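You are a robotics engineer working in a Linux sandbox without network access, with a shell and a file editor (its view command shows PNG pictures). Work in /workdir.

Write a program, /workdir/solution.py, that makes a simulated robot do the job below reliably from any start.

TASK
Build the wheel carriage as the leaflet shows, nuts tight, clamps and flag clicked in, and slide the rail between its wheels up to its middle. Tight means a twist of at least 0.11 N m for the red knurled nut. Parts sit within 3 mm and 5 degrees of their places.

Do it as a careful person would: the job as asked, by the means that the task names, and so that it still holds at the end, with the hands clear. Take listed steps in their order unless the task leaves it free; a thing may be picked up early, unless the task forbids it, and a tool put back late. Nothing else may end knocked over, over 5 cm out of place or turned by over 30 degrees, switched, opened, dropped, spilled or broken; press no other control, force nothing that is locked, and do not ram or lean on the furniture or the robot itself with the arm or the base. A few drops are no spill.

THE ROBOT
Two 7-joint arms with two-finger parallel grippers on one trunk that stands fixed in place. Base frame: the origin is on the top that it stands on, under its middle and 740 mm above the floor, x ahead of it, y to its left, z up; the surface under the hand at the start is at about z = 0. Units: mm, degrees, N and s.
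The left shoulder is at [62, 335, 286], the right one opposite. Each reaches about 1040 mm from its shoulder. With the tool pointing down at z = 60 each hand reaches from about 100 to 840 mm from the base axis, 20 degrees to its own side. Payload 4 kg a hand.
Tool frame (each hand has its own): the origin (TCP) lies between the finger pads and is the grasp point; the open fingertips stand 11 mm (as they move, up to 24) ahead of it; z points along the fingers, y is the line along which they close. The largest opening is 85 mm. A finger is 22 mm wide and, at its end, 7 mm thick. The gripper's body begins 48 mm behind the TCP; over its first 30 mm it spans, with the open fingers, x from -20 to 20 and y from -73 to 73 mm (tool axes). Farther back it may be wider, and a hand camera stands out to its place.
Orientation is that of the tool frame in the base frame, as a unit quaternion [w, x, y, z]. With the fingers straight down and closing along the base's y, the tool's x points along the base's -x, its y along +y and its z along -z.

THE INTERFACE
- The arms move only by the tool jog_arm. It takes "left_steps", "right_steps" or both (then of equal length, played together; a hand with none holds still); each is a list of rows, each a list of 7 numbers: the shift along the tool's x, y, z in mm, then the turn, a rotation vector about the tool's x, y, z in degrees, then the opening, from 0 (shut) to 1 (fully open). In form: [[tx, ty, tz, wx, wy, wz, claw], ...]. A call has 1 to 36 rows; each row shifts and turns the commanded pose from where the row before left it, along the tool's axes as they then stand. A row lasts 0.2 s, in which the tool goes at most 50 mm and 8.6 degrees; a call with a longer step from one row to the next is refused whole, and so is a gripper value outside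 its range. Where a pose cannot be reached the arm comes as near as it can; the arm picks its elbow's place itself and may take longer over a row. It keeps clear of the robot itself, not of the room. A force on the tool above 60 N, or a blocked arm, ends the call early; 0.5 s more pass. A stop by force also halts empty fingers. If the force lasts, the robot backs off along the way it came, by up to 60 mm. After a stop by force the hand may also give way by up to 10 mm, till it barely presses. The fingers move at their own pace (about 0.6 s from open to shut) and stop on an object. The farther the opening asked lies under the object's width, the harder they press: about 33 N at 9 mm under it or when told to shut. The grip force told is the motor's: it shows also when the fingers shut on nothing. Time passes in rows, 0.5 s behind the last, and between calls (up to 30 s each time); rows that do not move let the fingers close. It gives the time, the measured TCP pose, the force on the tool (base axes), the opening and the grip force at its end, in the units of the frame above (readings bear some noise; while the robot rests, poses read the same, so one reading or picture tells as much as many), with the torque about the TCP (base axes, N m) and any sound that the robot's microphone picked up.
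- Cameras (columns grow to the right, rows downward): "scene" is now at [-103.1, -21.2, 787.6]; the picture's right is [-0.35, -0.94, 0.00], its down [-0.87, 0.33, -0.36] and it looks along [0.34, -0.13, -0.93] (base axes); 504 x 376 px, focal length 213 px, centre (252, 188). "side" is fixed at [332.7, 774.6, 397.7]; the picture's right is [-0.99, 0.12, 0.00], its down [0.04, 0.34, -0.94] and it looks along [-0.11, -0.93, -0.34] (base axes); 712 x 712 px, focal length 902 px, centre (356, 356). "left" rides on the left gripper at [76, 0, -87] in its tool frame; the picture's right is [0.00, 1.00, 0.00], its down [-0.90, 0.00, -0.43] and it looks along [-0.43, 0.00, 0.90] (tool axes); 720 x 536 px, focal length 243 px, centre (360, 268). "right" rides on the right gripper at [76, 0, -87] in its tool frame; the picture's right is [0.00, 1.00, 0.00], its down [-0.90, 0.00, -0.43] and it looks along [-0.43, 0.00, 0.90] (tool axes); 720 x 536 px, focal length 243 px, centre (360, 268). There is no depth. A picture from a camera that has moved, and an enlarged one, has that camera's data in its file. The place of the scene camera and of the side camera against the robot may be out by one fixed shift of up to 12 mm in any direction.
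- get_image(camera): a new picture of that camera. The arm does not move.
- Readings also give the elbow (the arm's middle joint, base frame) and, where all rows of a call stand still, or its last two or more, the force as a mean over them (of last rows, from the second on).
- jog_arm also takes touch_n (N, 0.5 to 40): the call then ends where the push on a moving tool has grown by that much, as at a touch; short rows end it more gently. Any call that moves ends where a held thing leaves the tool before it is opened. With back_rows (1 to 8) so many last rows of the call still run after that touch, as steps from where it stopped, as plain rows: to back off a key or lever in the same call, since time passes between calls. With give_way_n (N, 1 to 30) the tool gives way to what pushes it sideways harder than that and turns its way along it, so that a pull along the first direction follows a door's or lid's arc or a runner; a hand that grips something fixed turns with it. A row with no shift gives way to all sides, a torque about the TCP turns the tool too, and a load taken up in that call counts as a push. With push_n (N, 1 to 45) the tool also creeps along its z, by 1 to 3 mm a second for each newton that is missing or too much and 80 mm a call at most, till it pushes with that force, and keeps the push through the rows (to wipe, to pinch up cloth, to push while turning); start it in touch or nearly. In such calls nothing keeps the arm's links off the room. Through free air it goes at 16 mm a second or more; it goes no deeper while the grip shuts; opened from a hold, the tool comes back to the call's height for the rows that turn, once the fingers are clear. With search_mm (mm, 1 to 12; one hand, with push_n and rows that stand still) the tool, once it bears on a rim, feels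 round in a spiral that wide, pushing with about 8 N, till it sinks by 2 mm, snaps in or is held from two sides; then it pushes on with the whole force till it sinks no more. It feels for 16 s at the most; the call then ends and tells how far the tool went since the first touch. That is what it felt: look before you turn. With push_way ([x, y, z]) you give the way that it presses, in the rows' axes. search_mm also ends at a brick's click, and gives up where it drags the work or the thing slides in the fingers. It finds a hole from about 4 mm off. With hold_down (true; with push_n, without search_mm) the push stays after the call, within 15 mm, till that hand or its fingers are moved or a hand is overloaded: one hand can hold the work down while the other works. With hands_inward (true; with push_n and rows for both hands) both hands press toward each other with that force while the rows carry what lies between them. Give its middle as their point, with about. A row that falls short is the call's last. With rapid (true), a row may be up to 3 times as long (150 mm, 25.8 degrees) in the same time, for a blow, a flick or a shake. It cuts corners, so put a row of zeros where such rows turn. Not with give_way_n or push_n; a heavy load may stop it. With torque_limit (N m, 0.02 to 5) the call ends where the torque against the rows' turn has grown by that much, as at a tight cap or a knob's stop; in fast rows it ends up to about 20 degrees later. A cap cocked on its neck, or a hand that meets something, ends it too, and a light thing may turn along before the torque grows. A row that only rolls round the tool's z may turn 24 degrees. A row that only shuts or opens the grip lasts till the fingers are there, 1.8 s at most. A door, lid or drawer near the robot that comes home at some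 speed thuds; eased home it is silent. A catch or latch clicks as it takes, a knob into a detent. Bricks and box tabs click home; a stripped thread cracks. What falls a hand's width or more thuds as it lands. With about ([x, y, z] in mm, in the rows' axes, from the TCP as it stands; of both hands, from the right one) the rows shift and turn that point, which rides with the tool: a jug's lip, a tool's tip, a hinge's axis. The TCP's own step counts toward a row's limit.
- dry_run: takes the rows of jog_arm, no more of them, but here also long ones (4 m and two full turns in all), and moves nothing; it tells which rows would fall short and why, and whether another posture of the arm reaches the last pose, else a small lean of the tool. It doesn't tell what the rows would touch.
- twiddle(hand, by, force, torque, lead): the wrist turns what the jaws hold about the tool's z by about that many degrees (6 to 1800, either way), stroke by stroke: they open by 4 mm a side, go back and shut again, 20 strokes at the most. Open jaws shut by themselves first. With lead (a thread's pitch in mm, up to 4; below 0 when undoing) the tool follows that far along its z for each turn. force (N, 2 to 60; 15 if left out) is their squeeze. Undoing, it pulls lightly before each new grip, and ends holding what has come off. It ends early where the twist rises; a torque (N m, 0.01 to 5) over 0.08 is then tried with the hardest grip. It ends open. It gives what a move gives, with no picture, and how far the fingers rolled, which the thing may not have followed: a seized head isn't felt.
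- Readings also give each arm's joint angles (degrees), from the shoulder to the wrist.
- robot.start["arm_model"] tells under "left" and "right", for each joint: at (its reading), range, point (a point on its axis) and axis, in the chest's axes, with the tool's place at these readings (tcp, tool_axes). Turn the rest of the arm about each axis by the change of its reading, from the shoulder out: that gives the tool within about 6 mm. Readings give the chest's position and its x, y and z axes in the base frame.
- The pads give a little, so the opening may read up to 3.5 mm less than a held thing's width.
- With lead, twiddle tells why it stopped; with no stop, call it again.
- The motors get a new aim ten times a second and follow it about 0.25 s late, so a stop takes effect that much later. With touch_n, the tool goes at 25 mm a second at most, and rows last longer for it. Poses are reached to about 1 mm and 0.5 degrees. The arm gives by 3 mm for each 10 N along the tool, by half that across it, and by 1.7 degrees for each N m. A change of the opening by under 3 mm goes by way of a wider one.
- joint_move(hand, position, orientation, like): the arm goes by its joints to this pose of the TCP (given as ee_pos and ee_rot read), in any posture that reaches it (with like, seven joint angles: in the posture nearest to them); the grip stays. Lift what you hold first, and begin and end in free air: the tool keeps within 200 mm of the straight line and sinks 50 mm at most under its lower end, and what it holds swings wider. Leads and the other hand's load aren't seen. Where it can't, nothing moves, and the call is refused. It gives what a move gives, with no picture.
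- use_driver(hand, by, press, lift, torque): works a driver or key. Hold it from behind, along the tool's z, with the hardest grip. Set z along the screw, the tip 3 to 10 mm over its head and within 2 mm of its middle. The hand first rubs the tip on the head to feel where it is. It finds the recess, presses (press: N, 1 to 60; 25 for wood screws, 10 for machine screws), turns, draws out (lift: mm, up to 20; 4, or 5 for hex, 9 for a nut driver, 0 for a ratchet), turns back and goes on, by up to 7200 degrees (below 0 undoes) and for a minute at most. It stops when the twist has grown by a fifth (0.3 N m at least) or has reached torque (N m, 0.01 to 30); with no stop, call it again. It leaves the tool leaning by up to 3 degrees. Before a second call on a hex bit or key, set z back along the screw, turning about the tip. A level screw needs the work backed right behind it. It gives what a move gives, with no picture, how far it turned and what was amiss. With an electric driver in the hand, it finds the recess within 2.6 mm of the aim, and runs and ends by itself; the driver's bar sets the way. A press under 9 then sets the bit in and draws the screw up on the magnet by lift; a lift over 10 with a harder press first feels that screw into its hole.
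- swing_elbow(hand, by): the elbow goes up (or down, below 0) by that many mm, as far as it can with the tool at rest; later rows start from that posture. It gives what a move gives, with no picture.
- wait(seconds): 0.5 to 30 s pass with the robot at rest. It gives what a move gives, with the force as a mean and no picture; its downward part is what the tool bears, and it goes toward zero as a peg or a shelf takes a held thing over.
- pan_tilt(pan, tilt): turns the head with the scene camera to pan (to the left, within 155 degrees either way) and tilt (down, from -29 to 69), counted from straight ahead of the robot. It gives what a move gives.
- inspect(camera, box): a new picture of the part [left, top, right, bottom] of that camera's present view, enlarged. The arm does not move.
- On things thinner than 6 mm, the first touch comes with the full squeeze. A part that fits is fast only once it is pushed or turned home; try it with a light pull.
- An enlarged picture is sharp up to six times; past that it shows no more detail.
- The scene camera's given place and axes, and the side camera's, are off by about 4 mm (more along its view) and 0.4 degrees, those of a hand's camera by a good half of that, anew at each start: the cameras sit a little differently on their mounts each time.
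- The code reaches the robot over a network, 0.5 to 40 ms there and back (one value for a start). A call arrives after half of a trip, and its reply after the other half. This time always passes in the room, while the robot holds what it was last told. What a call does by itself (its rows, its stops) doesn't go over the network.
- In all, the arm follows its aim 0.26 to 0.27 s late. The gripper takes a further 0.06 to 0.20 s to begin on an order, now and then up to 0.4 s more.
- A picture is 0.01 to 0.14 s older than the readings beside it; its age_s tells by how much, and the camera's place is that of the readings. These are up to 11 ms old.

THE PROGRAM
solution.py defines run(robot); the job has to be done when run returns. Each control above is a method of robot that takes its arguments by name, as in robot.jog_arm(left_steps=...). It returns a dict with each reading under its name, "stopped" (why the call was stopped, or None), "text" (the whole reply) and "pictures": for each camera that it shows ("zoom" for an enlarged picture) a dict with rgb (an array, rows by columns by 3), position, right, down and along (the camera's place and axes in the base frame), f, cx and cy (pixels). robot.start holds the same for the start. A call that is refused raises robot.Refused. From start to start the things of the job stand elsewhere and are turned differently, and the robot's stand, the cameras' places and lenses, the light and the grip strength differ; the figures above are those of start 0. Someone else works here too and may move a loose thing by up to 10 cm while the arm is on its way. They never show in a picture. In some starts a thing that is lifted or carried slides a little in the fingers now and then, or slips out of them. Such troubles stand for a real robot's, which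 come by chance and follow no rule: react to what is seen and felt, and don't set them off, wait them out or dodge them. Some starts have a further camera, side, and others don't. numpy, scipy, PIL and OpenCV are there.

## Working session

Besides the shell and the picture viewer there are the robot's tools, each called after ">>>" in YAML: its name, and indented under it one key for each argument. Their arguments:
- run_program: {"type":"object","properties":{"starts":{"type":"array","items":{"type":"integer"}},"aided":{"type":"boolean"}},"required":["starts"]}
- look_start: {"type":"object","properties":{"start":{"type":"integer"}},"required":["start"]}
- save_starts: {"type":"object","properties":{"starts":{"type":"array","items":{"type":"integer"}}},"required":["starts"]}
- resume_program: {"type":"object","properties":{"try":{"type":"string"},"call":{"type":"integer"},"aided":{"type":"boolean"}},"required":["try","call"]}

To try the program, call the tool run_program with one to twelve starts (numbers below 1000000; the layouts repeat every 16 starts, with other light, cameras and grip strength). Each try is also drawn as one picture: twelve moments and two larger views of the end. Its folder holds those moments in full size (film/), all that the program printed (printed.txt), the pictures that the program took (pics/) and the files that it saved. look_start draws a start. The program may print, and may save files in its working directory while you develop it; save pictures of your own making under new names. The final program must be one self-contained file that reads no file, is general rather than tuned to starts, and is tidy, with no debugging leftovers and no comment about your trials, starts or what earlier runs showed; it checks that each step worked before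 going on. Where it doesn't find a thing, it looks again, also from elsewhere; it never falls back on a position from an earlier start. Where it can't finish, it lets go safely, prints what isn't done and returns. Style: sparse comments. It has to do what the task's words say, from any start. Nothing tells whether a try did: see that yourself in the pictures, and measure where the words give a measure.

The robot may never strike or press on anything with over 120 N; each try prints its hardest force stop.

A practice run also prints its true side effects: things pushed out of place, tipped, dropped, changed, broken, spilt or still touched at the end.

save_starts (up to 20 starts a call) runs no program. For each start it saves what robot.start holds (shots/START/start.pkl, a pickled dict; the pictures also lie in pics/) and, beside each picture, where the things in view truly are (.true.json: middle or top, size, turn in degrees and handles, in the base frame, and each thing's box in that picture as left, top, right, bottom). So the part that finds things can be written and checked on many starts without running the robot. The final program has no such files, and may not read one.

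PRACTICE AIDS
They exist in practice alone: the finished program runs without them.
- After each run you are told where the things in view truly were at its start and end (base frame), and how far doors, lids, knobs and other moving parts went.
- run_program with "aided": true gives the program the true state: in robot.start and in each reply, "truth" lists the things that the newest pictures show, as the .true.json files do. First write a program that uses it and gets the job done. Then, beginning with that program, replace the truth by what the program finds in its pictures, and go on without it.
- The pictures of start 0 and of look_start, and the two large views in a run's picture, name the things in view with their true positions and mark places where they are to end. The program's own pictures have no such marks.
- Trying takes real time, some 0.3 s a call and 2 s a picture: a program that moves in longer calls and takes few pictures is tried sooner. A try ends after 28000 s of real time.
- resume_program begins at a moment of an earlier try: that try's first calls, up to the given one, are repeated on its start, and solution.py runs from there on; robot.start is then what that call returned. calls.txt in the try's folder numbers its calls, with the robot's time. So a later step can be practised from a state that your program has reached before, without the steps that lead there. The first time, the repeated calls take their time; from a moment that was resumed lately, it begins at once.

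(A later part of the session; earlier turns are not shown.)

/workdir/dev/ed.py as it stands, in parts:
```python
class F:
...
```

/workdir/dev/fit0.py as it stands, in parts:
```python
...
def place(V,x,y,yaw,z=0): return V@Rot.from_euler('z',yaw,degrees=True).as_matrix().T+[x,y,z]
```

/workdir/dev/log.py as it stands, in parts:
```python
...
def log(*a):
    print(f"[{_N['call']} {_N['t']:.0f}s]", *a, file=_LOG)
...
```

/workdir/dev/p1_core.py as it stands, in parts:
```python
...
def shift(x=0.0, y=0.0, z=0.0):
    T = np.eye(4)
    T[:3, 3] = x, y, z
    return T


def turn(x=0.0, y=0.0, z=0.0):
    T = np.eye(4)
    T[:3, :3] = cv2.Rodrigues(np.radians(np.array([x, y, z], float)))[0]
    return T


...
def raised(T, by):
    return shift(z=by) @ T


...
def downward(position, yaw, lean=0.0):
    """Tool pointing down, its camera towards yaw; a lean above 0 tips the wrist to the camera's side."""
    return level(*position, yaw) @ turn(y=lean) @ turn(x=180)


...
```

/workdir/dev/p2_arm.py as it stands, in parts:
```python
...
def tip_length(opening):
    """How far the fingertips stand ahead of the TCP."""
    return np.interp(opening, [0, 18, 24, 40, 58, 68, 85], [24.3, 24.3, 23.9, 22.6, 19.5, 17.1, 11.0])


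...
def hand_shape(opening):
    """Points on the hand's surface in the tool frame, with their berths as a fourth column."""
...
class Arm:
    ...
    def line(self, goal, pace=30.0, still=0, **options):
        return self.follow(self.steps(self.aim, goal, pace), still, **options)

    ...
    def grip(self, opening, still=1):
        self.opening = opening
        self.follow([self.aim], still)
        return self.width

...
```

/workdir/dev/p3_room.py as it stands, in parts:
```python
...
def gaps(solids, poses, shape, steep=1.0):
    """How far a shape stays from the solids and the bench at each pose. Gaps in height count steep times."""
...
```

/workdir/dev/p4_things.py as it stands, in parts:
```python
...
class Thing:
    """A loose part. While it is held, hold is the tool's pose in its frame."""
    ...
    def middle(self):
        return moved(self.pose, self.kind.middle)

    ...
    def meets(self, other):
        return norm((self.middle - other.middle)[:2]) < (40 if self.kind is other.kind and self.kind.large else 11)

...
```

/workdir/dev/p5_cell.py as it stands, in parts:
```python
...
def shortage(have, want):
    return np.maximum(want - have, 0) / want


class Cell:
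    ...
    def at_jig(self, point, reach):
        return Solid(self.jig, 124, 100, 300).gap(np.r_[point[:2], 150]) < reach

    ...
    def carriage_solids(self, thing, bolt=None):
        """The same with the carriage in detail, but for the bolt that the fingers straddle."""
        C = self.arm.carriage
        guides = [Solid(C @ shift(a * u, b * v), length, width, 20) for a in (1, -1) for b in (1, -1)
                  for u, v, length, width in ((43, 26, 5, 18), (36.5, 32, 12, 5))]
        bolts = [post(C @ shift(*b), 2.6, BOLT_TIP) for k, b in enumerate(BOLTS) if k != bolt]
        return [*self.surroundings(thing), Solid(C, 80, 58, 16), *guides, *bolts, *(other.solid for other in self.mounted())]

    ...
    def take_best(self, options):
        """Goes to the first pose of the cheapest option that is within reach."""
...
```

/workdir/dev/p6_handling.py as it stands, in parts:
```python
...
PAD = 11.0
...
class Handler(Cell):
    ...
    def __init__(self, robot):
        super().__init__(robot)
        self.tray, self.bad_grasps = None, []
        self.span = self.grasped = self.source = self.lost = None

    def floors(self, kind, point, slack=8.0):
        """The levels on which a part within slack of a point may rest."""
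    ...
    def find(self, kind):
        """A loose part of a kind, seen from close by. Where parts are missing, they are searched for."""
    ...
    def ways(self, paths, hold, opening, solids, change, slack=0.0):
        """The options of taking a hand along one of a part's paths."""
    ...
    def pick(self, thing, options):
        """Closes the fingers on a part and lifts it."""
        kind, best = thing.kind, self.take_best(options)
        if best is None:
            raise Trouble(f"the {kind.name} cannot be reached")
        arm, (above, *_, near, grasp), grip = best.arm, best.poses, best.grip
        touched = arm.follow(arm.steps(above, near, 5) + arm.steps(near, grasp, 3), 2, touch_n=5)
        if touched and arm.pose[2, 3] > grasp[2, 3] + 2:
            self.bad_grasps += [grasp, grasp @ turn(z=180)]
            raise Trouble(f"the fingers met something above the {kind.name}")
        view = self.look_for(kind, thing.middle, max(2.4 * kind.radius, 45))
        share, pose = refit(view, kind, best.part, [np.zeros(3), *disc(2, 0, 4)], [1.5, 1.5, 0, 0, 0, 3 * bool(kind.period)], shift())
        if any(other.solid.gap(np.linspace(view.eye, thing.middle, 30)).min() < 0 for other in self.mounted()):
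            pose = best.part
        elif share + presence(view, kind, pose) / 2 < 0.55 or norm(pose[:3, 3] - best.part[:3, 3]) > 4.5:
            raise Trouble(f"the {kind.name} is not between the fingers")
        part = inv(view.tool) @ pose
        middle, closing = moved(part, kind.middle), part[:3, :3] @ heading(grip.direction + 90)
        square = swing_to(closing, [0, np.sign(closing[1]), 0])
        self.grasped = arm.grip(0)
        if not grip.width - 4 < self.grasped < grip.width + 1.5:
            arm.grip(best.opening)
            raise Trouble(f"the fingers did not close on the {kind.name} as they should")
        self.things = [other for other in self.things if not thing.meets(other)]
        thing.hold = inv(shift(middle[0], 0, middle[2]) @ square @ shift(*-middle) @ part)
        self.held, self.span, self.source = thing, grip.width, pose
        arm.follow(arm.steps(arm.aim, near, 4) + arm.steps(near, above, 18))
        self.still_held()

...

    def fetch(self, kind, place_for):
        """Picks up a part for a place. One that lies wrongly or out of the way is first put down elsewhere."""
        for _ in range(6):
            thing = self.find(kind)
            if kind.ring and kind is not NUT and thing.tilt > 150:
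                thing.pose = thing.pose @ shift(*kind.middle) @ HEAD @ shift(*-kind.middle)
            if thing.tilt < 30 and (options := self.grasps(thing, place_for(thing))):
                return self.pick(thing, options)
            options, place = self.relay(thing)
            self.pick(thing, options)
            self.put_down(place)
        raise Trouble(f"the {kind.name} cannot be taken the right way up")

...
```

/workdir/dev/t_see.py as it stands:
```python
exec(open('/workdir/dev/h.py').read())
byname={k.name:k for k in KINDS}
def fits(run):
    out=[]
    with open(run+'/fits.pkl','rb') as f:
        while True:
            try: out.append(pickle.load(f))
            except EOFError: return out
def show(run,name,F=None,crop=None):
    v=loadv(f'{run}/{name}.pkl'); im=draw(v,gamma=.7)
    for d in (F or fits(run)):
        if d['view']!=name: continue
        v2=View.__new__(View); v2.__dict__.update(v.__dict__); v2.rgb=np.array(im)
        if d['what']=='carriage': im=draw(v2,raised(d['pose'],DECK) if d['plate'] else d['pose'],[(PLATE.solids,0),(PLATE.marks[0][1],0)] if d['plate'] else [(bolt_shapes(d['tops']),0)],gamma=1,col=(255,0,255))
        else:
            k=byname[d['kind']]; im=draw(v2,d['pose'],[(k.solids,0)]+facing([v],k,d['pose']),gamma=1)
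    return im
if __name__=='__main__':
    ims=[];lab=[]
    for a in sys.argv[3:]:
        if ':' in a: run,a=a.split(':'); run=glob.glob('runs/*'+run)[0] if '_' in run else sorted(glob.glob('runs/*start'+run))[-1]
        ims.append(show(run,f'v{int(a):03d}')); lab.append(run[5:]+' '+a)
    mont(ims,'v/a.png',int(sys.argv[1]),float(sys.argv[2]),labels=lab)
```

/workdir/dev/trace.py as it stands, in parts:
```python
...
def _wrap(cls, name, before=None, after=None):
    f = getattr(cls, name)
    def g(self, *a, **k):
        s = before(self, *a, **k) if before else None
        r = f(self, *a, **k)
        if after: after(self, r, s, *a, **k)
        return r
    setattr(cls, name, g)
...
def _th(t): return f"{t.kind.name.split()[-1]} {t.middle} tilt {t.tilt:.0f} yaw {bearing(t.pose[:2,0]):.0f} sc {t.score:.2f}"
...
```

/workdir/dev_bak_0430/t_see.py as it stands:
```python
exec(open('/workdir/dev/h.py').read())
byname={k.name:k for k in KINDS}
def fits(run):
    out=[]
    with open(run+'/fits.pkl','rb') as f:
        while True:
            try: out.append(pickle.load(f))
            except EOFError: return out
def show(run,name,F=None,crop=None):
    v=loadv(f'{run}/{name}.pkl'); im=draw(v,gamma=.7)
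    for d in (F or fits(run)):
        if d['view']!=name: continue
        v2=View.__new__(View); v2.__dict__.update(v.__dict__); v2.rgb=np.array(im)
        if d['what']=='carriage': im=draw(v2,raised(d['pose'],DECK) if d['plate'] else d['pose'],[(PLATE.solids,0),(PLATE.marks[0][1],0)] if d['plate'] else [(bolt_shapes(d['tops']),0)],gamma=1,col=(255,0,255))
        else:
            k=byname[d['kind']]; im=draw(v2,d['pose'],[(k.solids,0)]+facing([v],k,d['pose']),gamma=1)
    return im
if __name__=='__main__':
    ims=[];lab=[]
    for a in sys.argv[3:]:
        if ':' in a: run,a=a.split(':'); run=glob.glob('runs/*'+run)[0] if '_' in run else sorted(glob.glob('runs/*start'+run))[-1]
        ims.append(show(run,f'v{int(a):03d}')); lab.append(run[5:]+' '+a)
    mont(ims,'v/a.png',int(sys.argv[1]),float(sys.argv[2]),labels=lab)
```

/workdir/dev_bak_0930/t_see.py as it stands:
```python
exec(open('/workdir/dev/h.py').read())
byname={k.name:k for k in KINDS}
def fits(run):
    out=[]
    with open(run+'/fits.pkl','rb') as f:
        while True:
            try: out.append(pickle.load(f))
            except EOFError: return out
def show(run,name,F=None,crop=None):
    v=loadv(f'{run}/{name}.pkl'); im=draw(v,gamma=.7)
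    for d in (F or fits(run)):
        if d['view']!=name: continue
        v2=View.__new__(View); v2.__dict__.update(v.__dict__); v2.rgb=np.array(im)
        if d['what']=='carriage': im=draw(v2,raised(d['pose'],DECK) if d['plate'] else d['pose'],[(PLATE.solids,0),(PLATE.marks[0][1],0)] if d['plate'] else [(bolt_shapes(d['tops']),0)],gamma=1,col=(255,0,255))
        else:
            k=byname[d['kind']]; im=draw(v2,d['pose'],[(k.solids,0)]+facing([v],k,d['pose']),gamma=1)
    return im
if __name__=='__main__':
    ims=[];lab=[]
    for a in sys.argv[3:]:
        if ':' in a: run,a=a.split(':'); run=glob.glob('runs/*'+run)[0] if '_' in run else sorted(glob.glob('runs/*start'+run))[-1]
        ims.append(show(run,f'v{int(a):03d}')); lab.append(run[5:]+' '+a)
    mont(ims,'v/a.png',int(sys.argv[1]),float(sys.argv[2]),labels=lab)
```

View /workdir/v/a.png

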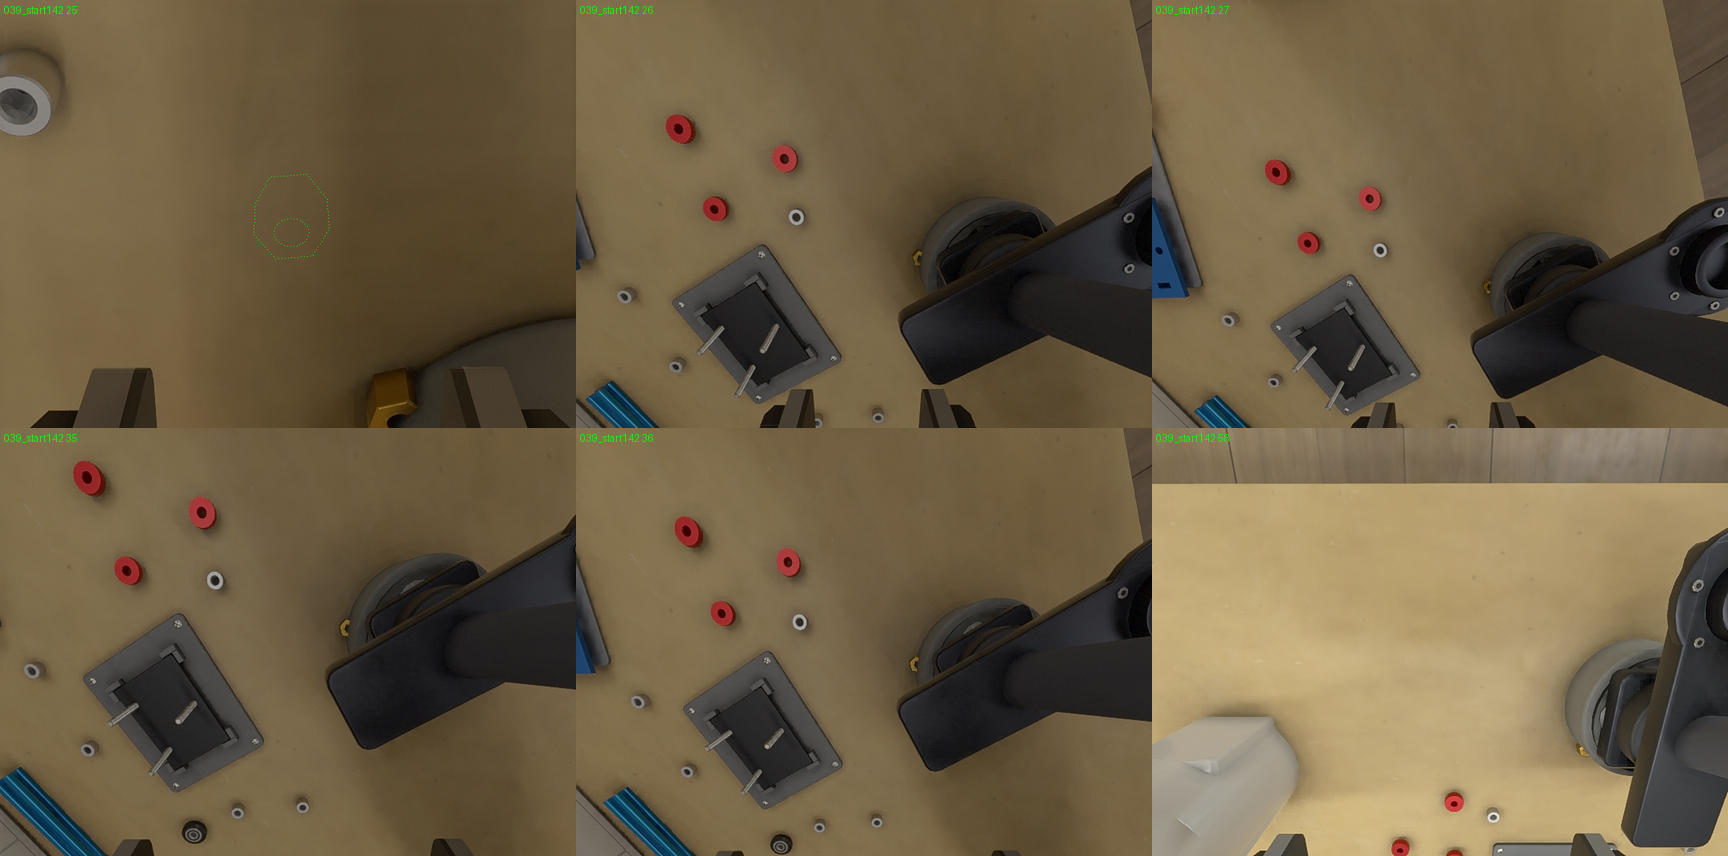

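```bash
cd /workdir && python3 dev/t_see.py 3 0.8 039_start124:50 51 52 53 54 55; cat dev/p2_arm.py
```

```text
# ---------------------------------------------------------------- arms

UPPER_ARM, FOREARM, WRIST = 420.8, 314.4, 309.5
FULL_OPENING = 85.0
MAST = np.array([-100.0, 0.0])


def tip_length(opening):
    """How far the fingertips stand ahead of the TCP."""
    return np.interp(opening, [0, 18, 24, 40, 58, 68, 85], [24.3, 24.3, 23.9, 22.6, 19.5, 17.1, 11.0])


def hand_boxes(opening):
    """One half of the hand: x, y and z ranges in the tool frame, and the berth that each box is given."""
    w, t = opening / 2, tip_length(opening)
    return [((-11, 11), (w, w + 7), (t - 38, t), 0),
            ((-8, 8), (w + 7, w + 13), (t - 38, t - 6), 0),
            ((-14, 14), (w, w + 24), (t - 49, t - 38), 2),
            ((-19, 19), (max(w - 10, 0), min(w + 36, 70)), (-48, t - 49), 2),
            ((-20, 20), (0, min(w + 46, 72)), (-90, -48), 3),
            ((-36, 36), (0, 36), (-140, -90), 4),
            ((-53, -28), (0, 18), (-120, -80), 4),
            ((38, 102), (0, 16), (-125, -83), 4),
            ((0, 92), (0, 42), (-205, -155), 6),
            ((-40, 40), (0, 40), (-350, -140), 10)]


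@functools.lru_cache(None)
def hand_shape(opening):
    """Points on the hand's surface in the tool frame, with their berths as a fourth column."""
    points = []
    for *ranges, berth in hand_boxes(opening):
        grid = np.array(list(itertools.product(*(np.linspace(a, b, int((b - a) / (5 + 4 * berth)) + 2) for a, b in ranges))))
        outer = np.isclose(grid[:, :, None], ranges).any((1, 2)) & (grid[:, 1] > 0)
        points.append(np.c_[grid[outer], np.full(outer.sum(), berth)])
    half = np.vstack(points)
    return np.vstack([half, half * [1, -1, 1, 1]])


def swing_and_yaw(T):
    swing = swing_to(-UP, T[:3, 2])
    return rotvec(swing), bearing(swing[:3, :3].T @ T[:3, 0])


class Arm:
    def __init__(self, robot, side):
        self.robot, self.side = robot, side
        self.sign = 1 if side == "left" else -1
        self.model = {key: np.array(value) for key, value in robot.start["arm_model"][side].items()}
        self.chest = shift(*robot.start["chest position"])
        self.shoulder = moved(self.chest, [*self.model["point"][0, :2], self.model["point"][1, 2]])
        self.camera_error, self.bias, self.pictures = np.zeros(6), np.zeros(3), 0
        self.bench = self.carriage = self.home = None
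        self.parked = self.snapped = False
        self.opening, self.rest = FULL_OPENING, self.shoulder
        self.note(robot.start)
        self.lose_aim()

    def note(self, reply):
        self.reply = reply
        self.snapped |= "snap" in reply["text"]
        w, x, y, z = reply[self.side + "_ee_rot"]
        self.pose = shift(*reply[self.side + "_ee_pos"] + self.bias) @ turn(*np.degrees(Rotation.from_quat([x, y, z, w]).as_rotvec()))
        self.width = reply[self.side + "_grip_width"]
        self.joints = np.array(reply[self.side + "_joint angles"])
        return reply

    def lose_aim(self):
        """The commanded pose is known only from the readings; doubt is its variance in x, y, z and turn."""
        self.aim, self.doubt = self.pose, np.full(4, 4.0)

    def reach(self, T):
        return T[:3, 3] - WRIST * T[:3, 2] - self.shoulder

    def posture(self, T):
        """Joint angles with the elbow up, and how far (mm or degrees) they keep from their limits."""
        reach = self.reach(T)
        distance, azimuth = norm(reach), bearing(reach)
        elbow = np.arccos(np.clip((distance ** 2 - UPPER_ARM ** 2 - FOREARM ** 2) / (2 * UPPER_ARM * FOREARM), -1, 1))
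        lift = np.degrees(np.arctan2(norm(reach[:2]), reach[2]) - np.arctan2(FOREARM * np.sin(elbow), UPPER_ARM + FOREARM * np.cos(elbow)))
        W = (turn(z=azimuth) @ turn(y=lift + np.degrees(elbow))).T @ T @ turn(z=180)
        j5, j6, j7 = bearing(W[:2, 2]), angle_between(W[:3, 2], UP), bearing([-W[2, 0], W[2, 1]])
        if abs(j5) > 120:
            j5, j6, j7 = wrap(j5 + 180), -j6, wrap(j7 + 180)
        joints = np.array([-self.sign * azimuth, lift, 0.0, np.degrees(elbow), self.sign * j5, j6, self.sign * j7])
        mast = norm(np.linspace(0, 1, 9)[:, None] * reach[:2] + self.shoulder[:2] - MAST, axis=1).min()
        return joints, min(distance - 246, 725 - distance, norm(reach[:2]) - 125, mast - 130, 138 - abs(azimuth), 113 - abs(j6), 165 - abs(j7))

    def chain(self, joints):
        """A point on each joint's axis, the axes, and the tool's pose."""
        T, points, axes = self.chest, [], []
        for point, axis, angle in zip(self.model["point"], self.model["axis"], joints - self.model["at"]):
            points.append(moved(T, point))
            axes.append(T[:3, :3] @ axis)
            step = turn(*axis * angle)
            T = T @ at(step, point - step[:3, :3] @ point)
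        tool = shift(*self.model["tcp"])
        tool[:3, :3] = self.model["tool_axes"].T
        return np.array(points), np.array(axes), T @ tool

    def track(self, joints, goal):
        """The joint angles after a row to goal; the arm gets there with the least motion of its joints."""
        for _ in range(2):
            points, axes, T = self.chain(joints)
            jacobian = np.vstack([np.cross(axes, T[:3, 3] - points).T / 1000, axes.T])
            miss = np.r_[np.degrees(goal[:3, 3] - T[:3, 3]) / 1000, rotvec(goal @ inv(T))]
            joints = joints + jacobian.T @ np.linalg.solve(jacobian @ jacobian.T + 1e-5 * np.eye(6), miss)
        return joints

    def leeway(self, joints):
        low, high = self.model["range"].T
        return np.minimum(joints - low, high - joints).min()

    def links(self, joints):
        """The upper arm and the forearm as points with berths."""
        points = self.chain(joints)[0]
        line = np.vstack([np.linspace(points[1], points[3], 5)[1:], np.linspace(points[3], points[5], 4)[1:]])
        return np.c_[line, np.full(len(line), 55)]

    def swing_elbow(self):
        self.note(self.robot.swing_elbow(hand=self.side, by=200))

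    def within_reach(self, T):
        """The pose, shifted on its level till the wrist is neither too near the shoulder nor too far."""
        reach = self.reach(T)
        near, far = (np.sqrt(max(d ** 2 - reach[2] ** 2, 0)) for d in (250, 722))
        radius = norm(reach[:2])
        return shift(*heading(bearing(reach)) * (np.clip(radius, max(near, 150), max(far, 150)) - radius)) @ T

    def rows(self, poses):
        rows, last = [], self.aim
        for T in poses:
            step = inv(last) @ T
            rows.append([float(v) for v in (*step[:3, 3], *rotvec(step), np.clip(self.opening / FULL_OPENING, 0, 1))])
            last = T
        return {self.side + "_steps": rows}

    def can_follow(self, poses):
        some = poses[::-(len(poses) // 36 + 1)][::-1]
        return "would fall short" not in self.robot.dry_run(**self.rows(some))["text"]

    def follow(self, poses, still=0, **options):
        """Plays one row a pose, then some still rows. Gives the reason of a stop, or None."""
        poses = list(poses) or [self.aim]
        poses += [poses[-1]] * still
        for k in range(0, len(poses), 36):
            part, start = poses[k:k + 36], self.aim
            self.note(self.robot.jog_arm(**self.rows(part), **options))
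            stopped = self.reply["stopped"] or ("out of reach" if "out of reach" in self.reply["text"] else None)
            self.aim = part[-1]
            if stopped and "row's line" in stopped:
                way = unit(part[-1][:3, 3] - start[:3, 3])
                self.aim = at(self.aim, start[:3, 3] + way * (way @ (self.pose[:3, 3] - start[:3, 3])))
                self.doubt[:3] += way ** 2
            elif stopped or set(options) - {"touch_n"}:
                self.lose_aim()
            if stopped:
                return stopped
        return None

    def steps(self, start, goal, pace=40.0, turning=7.5):
        rotation = rotvec(inv(start) @ goal)
        way = goal[:3, 3] - start[:3, 3]
        n = int(np.ceil(max(norm(way) / pace, norm(rotation) / turning, 1)))
        return [at(start @ turn(*rotation * k / n), start[:3, 3] + way * k / n) for k in range(1, n + 1)]

    def line(self, goal, pace=30.0, still=0, **options):
        return self.follow(self.steps(self.aim, goal, pace), still, **options)

    def settle(self, noise=0.3):
        """In free air: lets the reading, which has this variance, correct what is believed of the commanded pose."""
        off = np.r_[self.pose[:3, 3] - self.aim[:3, 3], 0]
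        twist = rotvec(inv(self.aim) @ self.pose)
        off[3] = 2 * norm(twist)
        self.doubt += 0.03 + 0.5 * (off ** 2 > 12 * noise)
        gain = self.doubt / (self.doubt + noise)
        self.doubt *= 1 - gain
        self.aim = at(self.aim @ turn(*twist * gain[3]), self.aim[:3, 3] + (off * gain)[:3])

    def grip(self, opening, still=1):
        self.opening = opening
        self.follow([self.aim], still)
        return self.width

    def unwind(self):
        """Rolls the hand back from near the end of its last joint."""
        _, axes, T = self.chain(self.joints)
        roll = (np.clip(self.joints[6], -120, 120) - self.joints[6]) * np.sign(axes[6] @ T[:3, 2])
        self.line(self.aim @ turn(z=roll), still=2)
        self.settle()

    def jump(self, T):
        """Goes by the joints to a pose, with the elbow up."""
        x, y, z, w = Rotation.from_matrix(T[:3, :3]).as_quat()
        try:
            self.note(self.robot.joint_move(hand=self.side, position=(T[:3, 3] - self.bias).tolist(),
                                            orientation=[w, x, y, z], like=self.posture(T)[0].tolist()))
        except self.robot.Refused:
            return False
        self.lose_aim()
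        if not self.reply["stopped"]:
            self.aim, self.doubt = T, np.full(4, 0.2)
        return not self.reply["stopped"]

    def sweep(self, start, goal, pace=36.0):
        """Poses from start to goal that keep the wrist within reach, in front of the shoulder, and the last joint off its stop."""
        (swing_a, yaw_a), (swing_b, yaw_b) = swing_and_yaw(start), swing_and_yaw(goal)
        azimuth_a, azimuth_b = bearing(self.reach(start)), bearing(self.reach(goal))
        roll_a, roll_b = wrap(yaw_a - azimuth_a), wrap(yaw_b - azimuth_b)
        if abs(azimuth_b - azimuth_a) > 150:
            azimuth = (azimuth_a + azimuth_b) / 2
            half = downward([*(self.shoulder + 250 * heading(azimuth))[:2], max(start[2, 3], goal[2, 3])], azimuth + (roll_a + roll_b) / 2)
            return self.sweep(start, half) + self.sweep(half, goal)
        turning = roll_b - roll_a + azimuth_b - azimuth_a
        way = goal[:3, 3] - start[:3, 3]
        n = int(np.ceil(max(norm(way) / pace, (abs(turning) + norm(swing_b - swing_a)) / 7.5, 1)))
        poses = [start]
        for t in np.arange(1, n + 1) / n:
            T = turn(*(swing_a + (swing_b - swing_a) * t)) @ downward([0, 0, 0], yaw_a + turning * t)
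            T = at(T, start[:3, 3] + way * t)
            poses += self.steps(poses[-1], self.within_reach(T) if t < 1 else T, 48, 8.4)
        return poses[1:]

    def picture(self, box=None):
        if box is None:
            view = View(self.robot.get_image(camera=self.side)["pictures"][self.side], self.camera_error)
        else:
            view = View(self.robot.inspect(camera=self.side, box=[int(v) for v in box])["pictures"]["zoom"], self.camera_error)
        for *ranges, _ in hand_boxes(max(self.width, 0))[:5]:
            view.covers += [moved(view.tool, np.array(list(itertools.product(*ranges))) * [1, s, 1]) for s in (1, -1)]
        view.bench = self.bench
        self.agree_with(view)
        return view

    def agree_with(self, view):
        """The readings are off from the camera's place by a small fixed shift, which is averaged out of them."""
        self.pictures += 1
        step = np.clip(view.tool[:3, 3] - self.pose[:3, 3], -1.5, 1.5) / min(self.pictures, 8)
        self.bias, self.pose, self.aim = self.bias + step, shift(*step) @ self.pose, shift(*step) @ self.aim

    def look(self, point, span):
        """A picture that is enlarged round a point till it is about span mm high."""
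        p = moved(inv(self.pose @ MOUNT @ shift(*self.camera_error[:3])), point)
        scale = HAND_FOCUS / p[2]
        size = HAND_PICTURE / np.clip(HAND_PICTURE[1] / (span * scale), 1.2, 6)
        corner = np.clip(HAND_PICTURE / 2 + p[:2] * scale - size / 2, 0, HAND_PICTURE - size)
        return self.picture([*corner, *(corner + size)])
```

View /workdir/v/a.png

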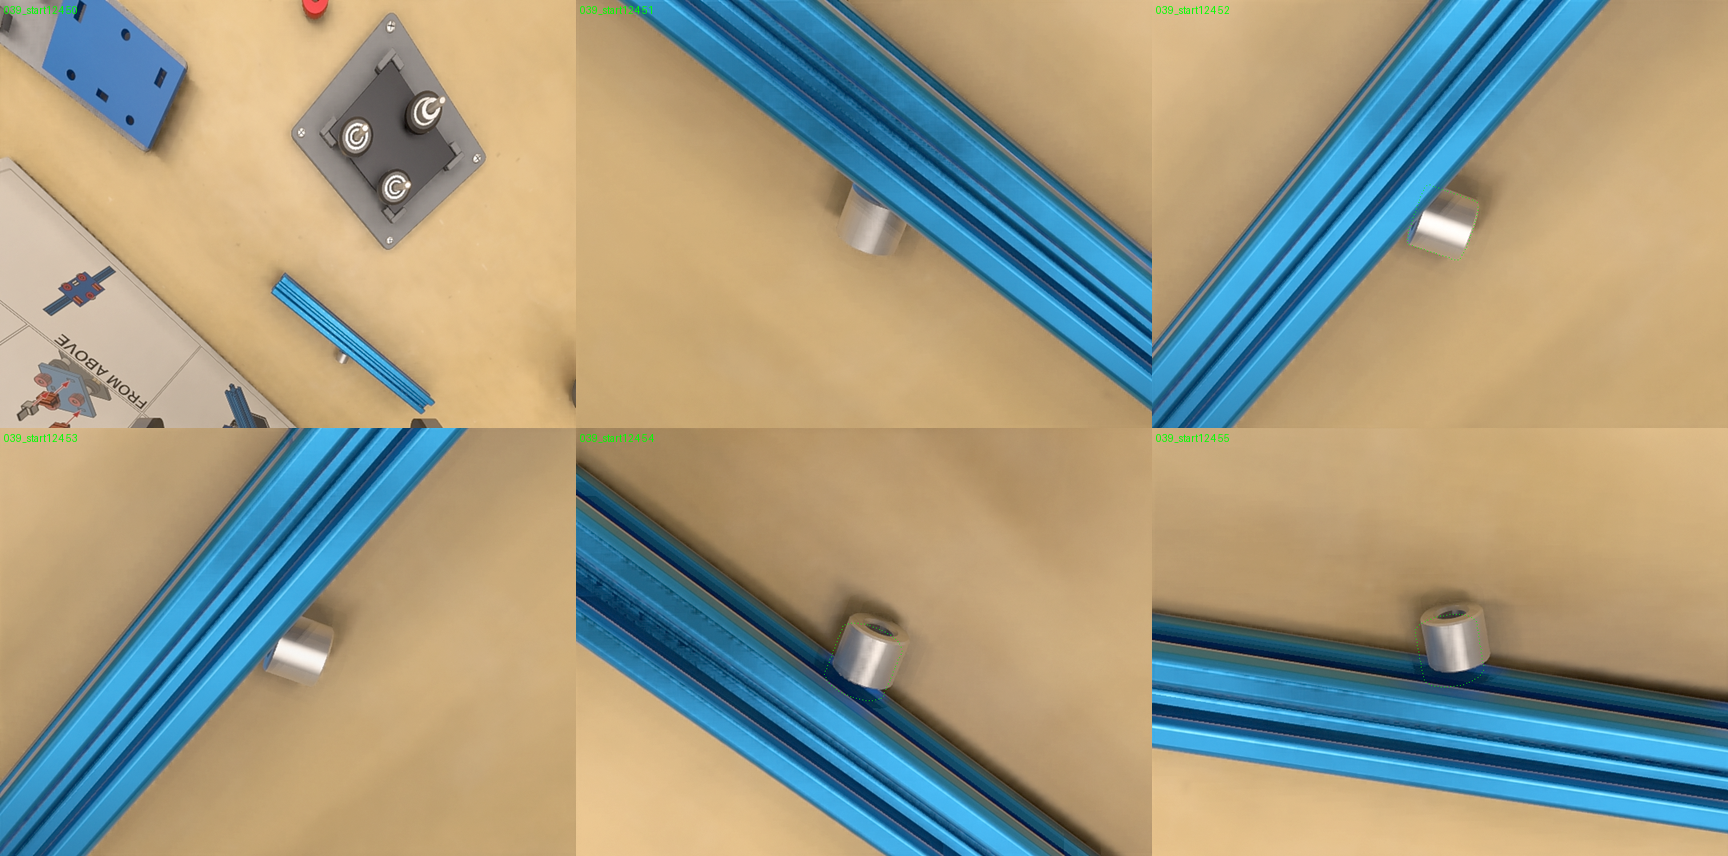

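```bash
cd /workdir && grep -n "TROUBLE" runs/039_start139/log.txt | cut -c1-140; grep -n "TROUBLE" runs/039_start114/log.txt | cut -c1-140; grep "TROUBLE\|examine\|best\|picked\|=====" runs/039_start139/log.txt | awk '/screw_on 0/{p=1} p' | head -75 | cut -c1-150; cat dev/mkres.py
```

```text
191:[326 428s] TROUBLE the left arm was stopped on its way: stopped in row 7 (left hand): the held thing left the tool; the commanded pose i
192:[326 428s] TROUBLE the red knurled nut slipped out of the fingers
281:[496 973s] TROUBLE the right arm was stopped on its way: stopped in row 23 (right hand): the held thing left the tool; the commanded pos
282:[496 973s] TROUBLE the red knurled nut slipped out of the fingers
293:[518 1018s] TROUBLE the fingers met something above the red knurled nut
306:[542 1068s] TROUBLE the fingers met something above the red knurled nut
58:[117 173s] TROUBLE the round spacer is not between the fingers
315:[543 1234s] TROUBLE the left arm was stopped on its way: stopped in row 5 (left hand): the held thing left the tool; the commanded pose 
316:[543 1234s] TROUBLE the belt clamp slipped out of the fingers
[314 416s] ===== screw_on 0 real 515
[317 418s] examine v055 True nut [197.9 -94.8   6. ] tilt 0 yaw 0 sc 2.62
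[320 419s] best left price 0.1 [197.9 -94.8  26.8] yaw -90 swing 0 open 32 of 44
[324 426s] picked v056 red knurled nut w 17.8 17.8 hold [-0.  -0.  20.8] r [0.  0.1 0. ]
[326 428s] TROUBLE the left arm was stopped on its way: stopped in row 7 (left hand): the held thing left the tool; the commanded pose is now the meas
[326 428s] TROUBLE the red knurled nut slipped out of the fingers
[367 464s] examine v073 True nut [127.2 -78.9   6. ] tilt 0 yaw 0 sc 2.60
[370 467s] best left price 0.1 [127.2 -78.9  26.8] yaw 0 swing 0 open 32 of 44
[374 473s] picked v074 red knurled nut w 18.1 18.1 hold [ 0.1 -0.  20.7] r [-0.  -0.1  0. ]
[377 476s] best left price 0.0 [224.8   9.1  78.7] yaw 0 swing 0 open None of 22
[394 669s] ===== screw_on 1 real 1203
[433 703s] examine v094 True nut [ 149.5 -221.3    6. ] tilt 0 yaw 0 sc 2.51
[436 705s] best left price 0.1 [ 149.5 -221.3   26.8] yaw -60 swing 0 open 32 of 15
[440 712s] picked v095 red knurled nut w 17.9 17.4 hold [ 0.2  0.  20.6] r [ 0.  -0.1  0. ]
[443 714s] best left price 0.0 [266.4 -12.5  78.6] yaw -60 swing 0 open None of 22
[468 907s] ===== screw_on 2 real 1998
[477 928s] examine v102 True nut [ 194.4 -233.7    9.9] tilt 90 yaw -104 sc 2.06
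[490 961s] best right price 11.1 [ 204.5 -244.8   30.9] yaw -76 swing 47 open 32 of 30
[494 968s] picked v103 red knurled nut w 17.3 17.3 hold [ 5.6  0.  25.3] r [  0. -45.  -0.]
[496 973s] TROUBLE the right arm was stopped on its way: stopped in row 23 (right hand): the held thing left the tool; the commanded pose is now the m
[496 973s] TROUBLE the red knurled nut slipped out of the fingers
[514 1001s] examine v107 True nut [ 457.7 -153.3    9.2] tilt 51 yaw -144 sc 2.63
[517 1016s] best right price 6.1 [ 450.  -158.9   29.4] yaw 36 swing 6 open 32 of 275
[518 1018s] TROUBLE the fingers met something above the red knurled nut
[538 1054s] examine v111 True nut [ 457.9 -153.1    8.6] tilt 51 yaw -144 sc 2.55
[541 1065s] best right price 8.1 [ 448.3 -156.3   31.5] yaw -133 swing 20 open 32 of 239
[542 1068s] TROUBLE the fingers met something above the red knurled nut
[564 1110s] examine v115 True nut [ 458.  -153.6    8.7] tilt 51 yaw -156 sc 2.61
[567 1125s] best right price 7.6 [ 450.5 -160.4   31.6] yaw 13 swing 20 open 32 of 275
[571 1132s] picked v116 red knurled nut w 17.9 17.9 hold [ 2.4 -0.  24.5] r [-0.  33.7  0. ]
[574 1135s] best right price 0.0 [360.7 -54.7  27.7] yaw 30 swing 34 open None of 14
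[581 1143s] examine v118 True nut [351.1 -59.1   6. ] tilt 0 yaw 0 sc 2.51
[584 1145s] best right price 0.1 [351.1 -59.1  26.8] yaw 30 swing 0 open 32 of 44
[588 1151s] picked v119 red knurled nut w 18.3 18.3 hold [-0.7 -0.  20.3] r [-0.  -0.2 -0. ]
[591 1154s] best right price 0.0 [266.8  33.2  78.3] yaw 30 swing 0 open None of 22
[608 1339s] ===== click_in sensor flag (0, 18.56) real 2905
[614 1350s] examine v124 True flag [ 367.9 -247.9   22.1] tilt 0 yaw 84 sc 2.42
[617 1354s] best right price 3.5 [ 367.9 -247.9   40. ] yaw 84 swing 0 open 26 of 48
[621 1361s] picked v125 sensor flag w 12.3 12.0 hold [-0.3  0.  17.1] r [-0.  -0.1  0. ]
[624 1364s] best right price 0.6 [263.6  10.9  78. ] yaw 90 swing 0 open None of 2
[634 1378s] ===== click_in belt clamp (29, -14) real 2991
[640 1384s] examine v128 True clamp [ 334.1 -227.5   16.1] tilt 0 yaw 84 sc 2.65
[643 1388s] best right price 1.8 [ 334.1 -227.5   43.9] yaw 84 swing 0 open 34 of 8
[647 1395s] picked v129 belt clamp w 19.7 19.7 hold [ 0.6  0.  27.4] r [-0. -0. -0.]
[650 1397s] best right price 0.1 [230.6 -19.6  83.3] yaw 90 swing 0 open None of 2
[660 1411s] ===== click_in belt clamp (-29, -14) real 3059
[666 1417s] examine v132 True clamp [ 287.2 -253.2    6.9] tilt 90 yaw -42 sc 2.39
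[675 1441s] best left price 3.1 [ 284.3 -254.2   25.7] yaw -161 swing 0 open 34 of 48
[679 1448s] picked v133 belt clamp w 20.1 20.1 hold [-3.7  0.  19.9] r [  0.  -89.9   0. ]
[682 1450s] best left price 0.0 [ 242.2 -131.9   26.4] yaw -161 swing 0 open None of 12
[692 1461s] examine v136 True clamp [ 246.1 -130.4    6.6] tilt 90 yaw -163 sc 2.40
[697 1471s] best left price 7.3 [ 232.3 -135.4   27.5] yaw -160 swing 34 open 34 of 4
[701 1478s] picked v137 belt clamp w 20.0 20.0 hold [-2.  -0.  25.1] r [  0.  -56.4  -0. ]
[708 1493s] best left price 1.1 [340.8 -77.7  25.4] yaw 60 swing 56 open None of 3
[718 1510s] examine v140 True clamp [350.4 -60.3   9.9] tilt 0 yaw 60 sc 2.71
[723 1522s] best left price 4.6 [350.4 -60.3  37.8] yaw -30 swing 0 open 27 of 61
[727 1528s] picked v141 belt clamp w 12.7 12.7 hold [-0.2  0.  28. ] r [-0.1 -0.1 90. ]
[732 1535s] best left price 1.7 [230.3  38.   83.9] yaw 0 swing 0 open None of 2
[742 1548s] ===== fit_rail real 3258
[748 1554s] examine v144 True rail [427.2  42.6  10.4] tilt 0 yaw 93 sc 2.31
[751 1557s] best left price 2.1 [430.3 -19.4  26.6] yaw 93 swing 0 open 34 of 12
[755 1564s] picked v145 slotted rail w 20.2 20.2 hold [62.7  0.  16.2] r [-0.  -0.1  0. ]
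[758 1568s] best left price 1.7 [243.6 -53.   46.7] yaw 90 swing 0 open None of 1
[776 1600s] ===== g real 3415
[778 1603s] ===== park real 3418
"""mkres.py RUN CALL [laststep]: writes dev/resume.py, which restores the builder's state at that call."""
import sys, base64, zlib, glob
run=glob.glob('/workdir/runs/*'+sys.argv[1])[0]
b=base64.b64encode(zlib.compress(open(f'{run}/state{sys.argv[2]}.pkl','rb').read())).decode()
last=sys.argv[3] if len(sys.argv)>3 else 'None'
open('/workdir/dev/resume.py','w').write(f'''
import base64 as _b64, zlib as _zl, io as _io
_binit, _bsteps = Builder.__init__, Builder.steps
def _restore(self, robot):
    _binit(self, robot)
    class U(_pk.Unpickler):
        def persistent_load(self, p):
            return robot if p[0] == 'robot' else globals()[p[1]] if p[0] == 'cls' else next(k for k in KINDS if k.name == p[1])
    fresh = [a.__dict__ for a in self.arms]
    _N['step'], d = U(_io.BytesIO(_zl.decompress(_b64.b64decode("{b}")))).load()
    _N['call'] = {sys.argv[2]}
    self.__dict__.update(d)
    for a, f in zip(self.arms, fresh):
        a.__dict__ = {{**f, **a.__dict__}}; a.note(robot.start)
Builder.__init__ = _restore
Builder.steps = lambda self: _bsteps(self)[_N['step']:{last}]
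''')
```

```bash
cd /workdir && python3 dev/t_see.py 3 0.7 039_start139:105 106 107 110 111 116; grep -n "^\[51[5-9]\|^\[54[0-2]" runs/039_start139/log.txt | cut -c1-220; ls runs/039_start124/state*; grep -n "^\[23[4-9]" runs/039_start124/log.txt | cut -c1-250
```

```text
291:[517 1016s] go right [ 447.  -161.1   76.2] yaw 36 swing 6 True off [-0.5  0.  -0.9] J [ 29  31   9 116 -13  28  26]
292:[517 1016s] best right price 6.1 [ 450.  -158.9   29.4] yaw 36 swing 6 open 32 of 275
293:[518 1018s] TROUBLE the fingers met something above the red knurled nut
294:[518 1018s] BACK OFF
304:[541 1065s] go right [ 436.6 -158.5   76.4] yaw -133 swing 20 True off [0.3 0.3 0.3] J [  42   28   17  131  -28    4 -133]
305:[541 1065s] best right price 8.1 [ 448.3 -156.3   31.5] yaw -133 swing 20 open 32 of 239
306:[542 1068s] TROUBLE the fingers met something above the red knurled nut
307:[542 1068s] BACK OFF
runs/039_start124/state0.pkl
runs/039_start124/state109.pkl
runs/039_start124/state131.pkl
runs/039_start124/state158.pkl
runs/039_start124/state180.pkl
runs/039_start124/state202.pkl
runs/039_start124/state224.pkl
runs/039_start124/state396.pkl
runs/039_start124/state398.pkl
runs/039_start124/state65.pkl
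runs/039_start124/state87.pkl
137:[234 310s] picked v045 round spacer w 11.8 11.8 hold [ 0.3  0.  21.1] r [-0.  -0.2  0. ]
138:[236 312s] jog_arm heard: thud | stopped in row 10 (left hand): the held thing left the tool; the commanded pose is now the measured one
139:[236 312s] TROUBLE the left arm was stopped on its way: stopped in row 10 (left hand): the held thing left the tool; the commanded pose is now the measured one
140:[236 312s] TROUBLE the round spacer slipped out of the fingers
141:[236 312s] BACK OFF
```

View /workdir/v/a.png

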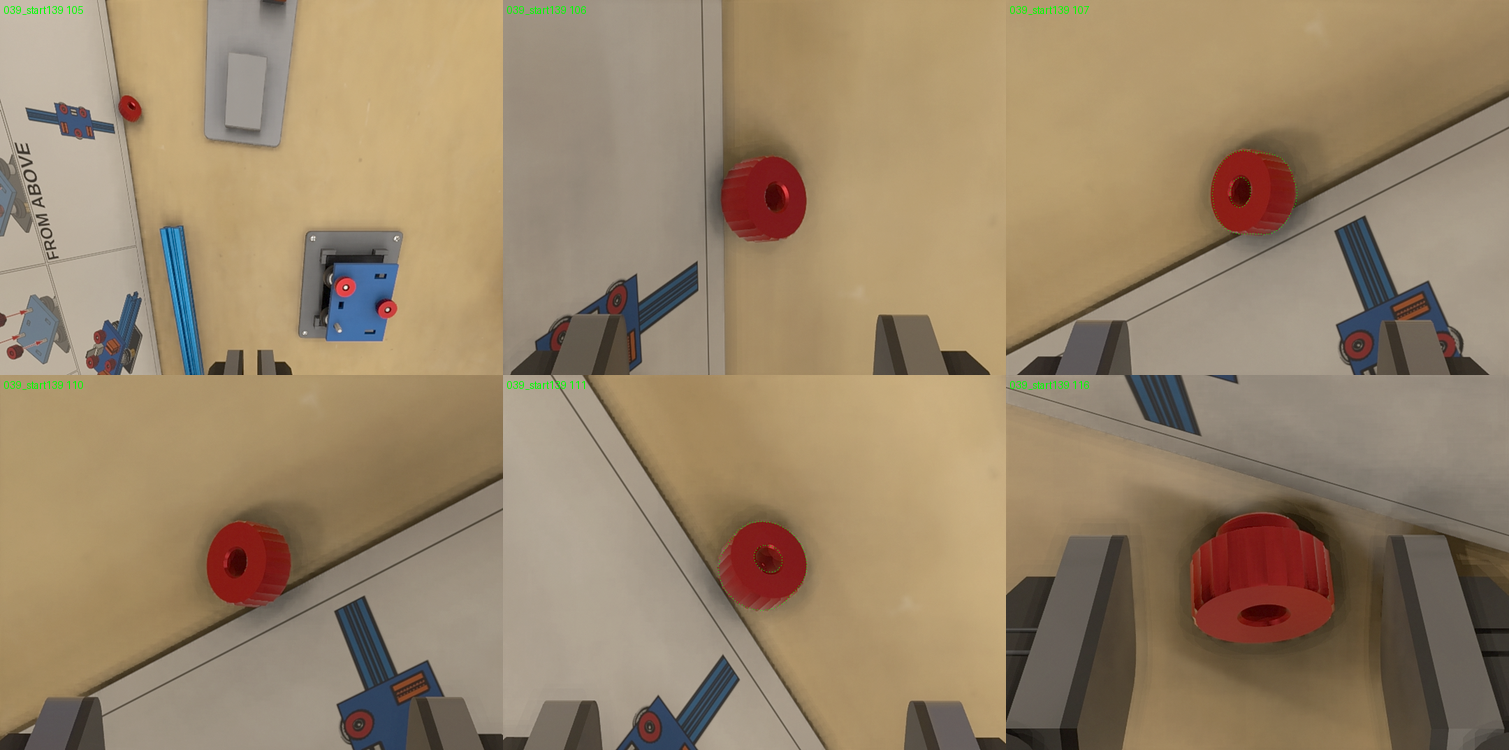

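```bash
cd /workdir && cp -r dev dev_bak_1250 && cat > /tmp/e.py <<'E'
exec(open('/workdir/dev/ed.py').read())
f=F('p6')
f("self.span = self.grasped = self.source = self.lost = None","self.span = self.grasped = self.source = self.lost = self.missed = None")
f('''        kind, best = thing.kind, self.take_best(options)
        if best is None:''','''        self.missed = Thing(thing.kind, thing.pose)
        kind, best = thing.kind, self.take_best(options)
        if best is None:''')
f("self.held, self.span, self.source = thing, grip.width, pose","self.held, self.span, self.source, self.missed = thing, grip.width, pose, None")
f('''    def fetch(self, kind, place_for):
        """Picks up a part for a place. One that lies wrongly or out of the way is first put down elsewhere."""
        for _ in range(6):
            thing = self.find(kind)
''','''    def draw_clear(self, thing):
        """Pinches a small part that lies against something with the edges of the pads, and draws it into the open."""
        opening, foot = round(thing.kind.size.max() + 14), shift(*thing.middle[:2], min(self.floors(thing.kind, thing.middle, 1.5)))
        solids = self.carriage_solids(thing) if self.at_jig(thing.middle, 25) else self.solids(but=thing)
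        shape, options = np.vstack([hand_shape(opening), hand_shape(0)]), []
        for yaw, side in itertools.product(np.arange(0, 360, 7.5), (0, 180)):
            path = [foot @ turn(z=yaw) @ shift(out, 0, up) for out, up in ((32, 45), (32, 0), (18, 0), (4, 0))]
            for way in self.ways([path], downward([PAD - 3, 0, 1.5 + tip_length(0)], side), opening, solids, 2.5):
                if (gap := gaps(solids, way.poses, shape, 20).min()) > 0:
                    options.append(way._replace(price=way.price + 8 * shortage(gap, 20), opening=opening))
        if (best := self.take_best(options)) is None:
            return False
        arm, (above, outside, _, near) = best.arm, best.poses
        out = best.part[:3, 0]
        if not arm.line(outside, 4, 1, touch_n=5):
            arm.line(shift(*-4 * out) @ near, 2, 2, touch_n=3)
            if arm.grip(0) > 3:
                thing.pose = shift(*32 * out) @ thing.pose
            arm.line(raised(outside, 0.5), 4, 1, touch_n=6)
            arm.grip(opening)
        arm.line(above, 15)
        self.missed = None
        return True

    def fetch(self, kind, place_for):
        """Picks up a part for a place. One that lies wrongly or out of the way is first put down elsewhere."""
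        for _ in range(7):
            thing = self.find(kind)
            if self.missed and thing.meets(self.missed) and not kind.large and self.draw_clear(thing):
                continue
''')
E
cat dev/ed.py; python3 /tmp/e.py; cat >> dev/trace.py <<'E'
_wrap(Handler, 'draw_clear', after=lambda c, r, s, t: log('DRAW CLEAR', r, _th(t)))
E
cat dev/fake.py | head -60; sed -n 1,40p dev/drop.py
```

```text
class F:
    def __init__(self, n):
        import glob; self.p=glob.glob(f'/workdir/dev/{n}*.py')[0]; self.s=open(self.p).read()
    def __call__(self, a, b):
        assert self.s.count(a)==1,(a,self.s.count(a)); self.s=self.s.replace(a,b); open(self.p,'w').write(self.s)
    def between(self, a, b, new):
        i=self.s.index(a); j=self.s.index(b,i+1); self.s=self.s[:i]+new+self.s[j:]; open(self.p,'w').write(self.s)
"""kinematic stand-in for offline planning tests"""
class Fake:
    class Refused(Exception): pass
    def __init__(self, s):
        self.start = pickle.load(open(f'/workdir/shots/{s}/start.pkl','rb')); self.t=0; self.lifts=0
        self.k = {x: Arm(self, x) for x in ('left','right')}
        self.q = {x: self.k[x].joints for x in self.k}; self.T = {x: self.k[x].pose for x in self.k}; self.w={x:85. for x in self.k}; self.trail=[]
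    def reply(self, text=''):
        r = dict(stopped=None, text=text, time_s=self.t)
        for x in self.k:
            a,b,c,w = Rotation.from_matrix(self.T[x][:3,:3]).as_quat()
            r.update({x+'_ee_pos': self.T[x][:3,3], x+'_ee_rot': [w,a,b,c], x+'_ft_force':[0,0,0], x+'_torque':[0,0,0], x+'_grip_width': self.w[x], x+'_joint angles': self.q[x]})
        return r
    def play(self, k, real):
        x = 'left' if 'left_steps' in k else 'right'; a=self.k[x]; T,q=self.T[x],self.q[x]; bad=False
        for r in k[x+'_steps']:
            G = T@shift(*r[:3])@turn(*r[3:6])
            if real: assert norm(r[:3])<=50 and norm(r[3:6])<=8.6, r
            for P in a.steps(T,G): q=a.track(q,P)
            T=G; bad |= a.leeway(q)<0 or norm(a.chain(q)[2][:3,3]-T[:3,3])>3
            if real: self.trail.append((x,q)); self.t+=.2; self.w[x]=r[6]*85
        if real: self.T[x],self.q[x]=T,q; self.t+=.5
        return self.reply(('out of reach' if real else 'would fall short') if bad else '')
    def jog_arm(self, **k): return self.play(k, True)
    def dry_run(self, **k): return self.play(k, False)
    def swing_elbow(self, hand, by):
        a=self.k[hand]; self.q[hand]=a.track(a.track((a.posture(self.T[hand])[0]+self.q[hand])/2, self.T[hand]),self.T[hand]); self.t+=2; self.lifts+=1; return self.reply()
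    def joint_move(self, hand, position, orientation, like):
        w,x,y,z=orientation; T=shift(*position); T[:3,:3]=Rotation.from_quat([x,y,z,w]).as_matrix(); a=self.k[hand]
        self.jumps=getattr(self,'jumps',0)+1
        self.T[hand]=T; self.q[hand]=a.track(np.array(like),T); self.t+=4; return self.reply()

# dev: let go of held parts at random moments
import random as _rnd
_D = {'cell': None, 'armed': None, 'rng': None, 'count': collections.Counter(), 'source': None}
_PROFILES = globals().get('_PROFILES', [{PLATE: 4, NUT: 1, FLAG: 2, CLAMP: 1, RAIL: 2}, {FLAG: 3, CLAMP: 2, RAIL: 4}])
_wrap(Builder, 'prepare', after=lambda c, r, s: _D.update(cell=c, rng=_rnd.Random(int(abs(c.jig[0, 3]) * 1e4)), n=_PROFILES[int(abs(c.jig[0, 3]) * 1e3) % len(_PROFILES)]))
def _choose(c):
    t, rng = c.held, _D['rng']
    if _D['count'][_N['step']] >= _D['n'].get(t.kind, 0) or t.tilt > 30: return None
    m, far = rng.random(), norm((c.source - c.arm.carriage)[:2, 3])
    if m < 0.15: return ('lift', c.source[2, 3] + rng.uniform(15, 45))
    if t.kind is RAIL: return ('time', rng.randint(8, 30)) if m < 0.45 else ('rail', rng.uniform(5, 155))
    if m < 0.45 and far > 100: return ('near', rng.uniform(80, far))
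    if m < 0.75: return ('near', rng.uniform(25, 80))
    return ('low', rng.uniform(67, 85) if m < 0.9 else rng.uniform(54, 62))
_follow = Arm.follow
def _follow_drop(arm, poses, still=0, **options):
    c, poses = _D['cell'], list(poses)
    if c and c.held is not None and c.source is not _D['source']:
        _D['source'], _D['armed'], _D['rows'] = c.source, _choose(c), 0
    if c and c.held is not None and _D['armed'] and poses and arm is c.arm and not set(options) - {'touch_n'}:
        mode, x = _D['armed']
        P = [moved(inv(arm.carriage), (T @ inv(c.held.hold))[:3, 3]) for T in poses]
        hit = [{'near': norm(p[:2]) < x and p[2] > 45, 'low': norm(p[:2]) < 40 and p[2] < x, 'lift': p[2] > x, 'time': _D['rows'] + k > x,
                'rail': abs(p[1]) < 6 and abs(p[0]) < x and p[2] < 26}[mode] for k, p in enumerate(P)]
        _D['rows'] += len(poses)
        if any(hit):
            k = hit.index(True)
            if k and (stop := _follow(arm, poses[:k], 0, **options)): return stop
            _D['armed'] = None; _D['count'][_N['step']] += 1
            log('DROP', c.held.kind.name, mode, P[k])
            opening = arm.opening; arm.opening = c.span + 7
            _follow(arm, poses[k:k + 1], 3); arm.opening = opening
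            if mode in ('low', 'rail') and P[k][2] < 64 and c.held.kind in (NUT, CLAMP, FLAG, RAIL):
                arm.width = 0; arm.reply = dict(arm.reply, stopped='left')
            else: _follow(arm, [arm.aim], 3)
            arm.lose_aim()
            return 'the held thing left the tool'
    return _follow(arm, poses, still, **options)
Arm.follow = _follow_drop
```

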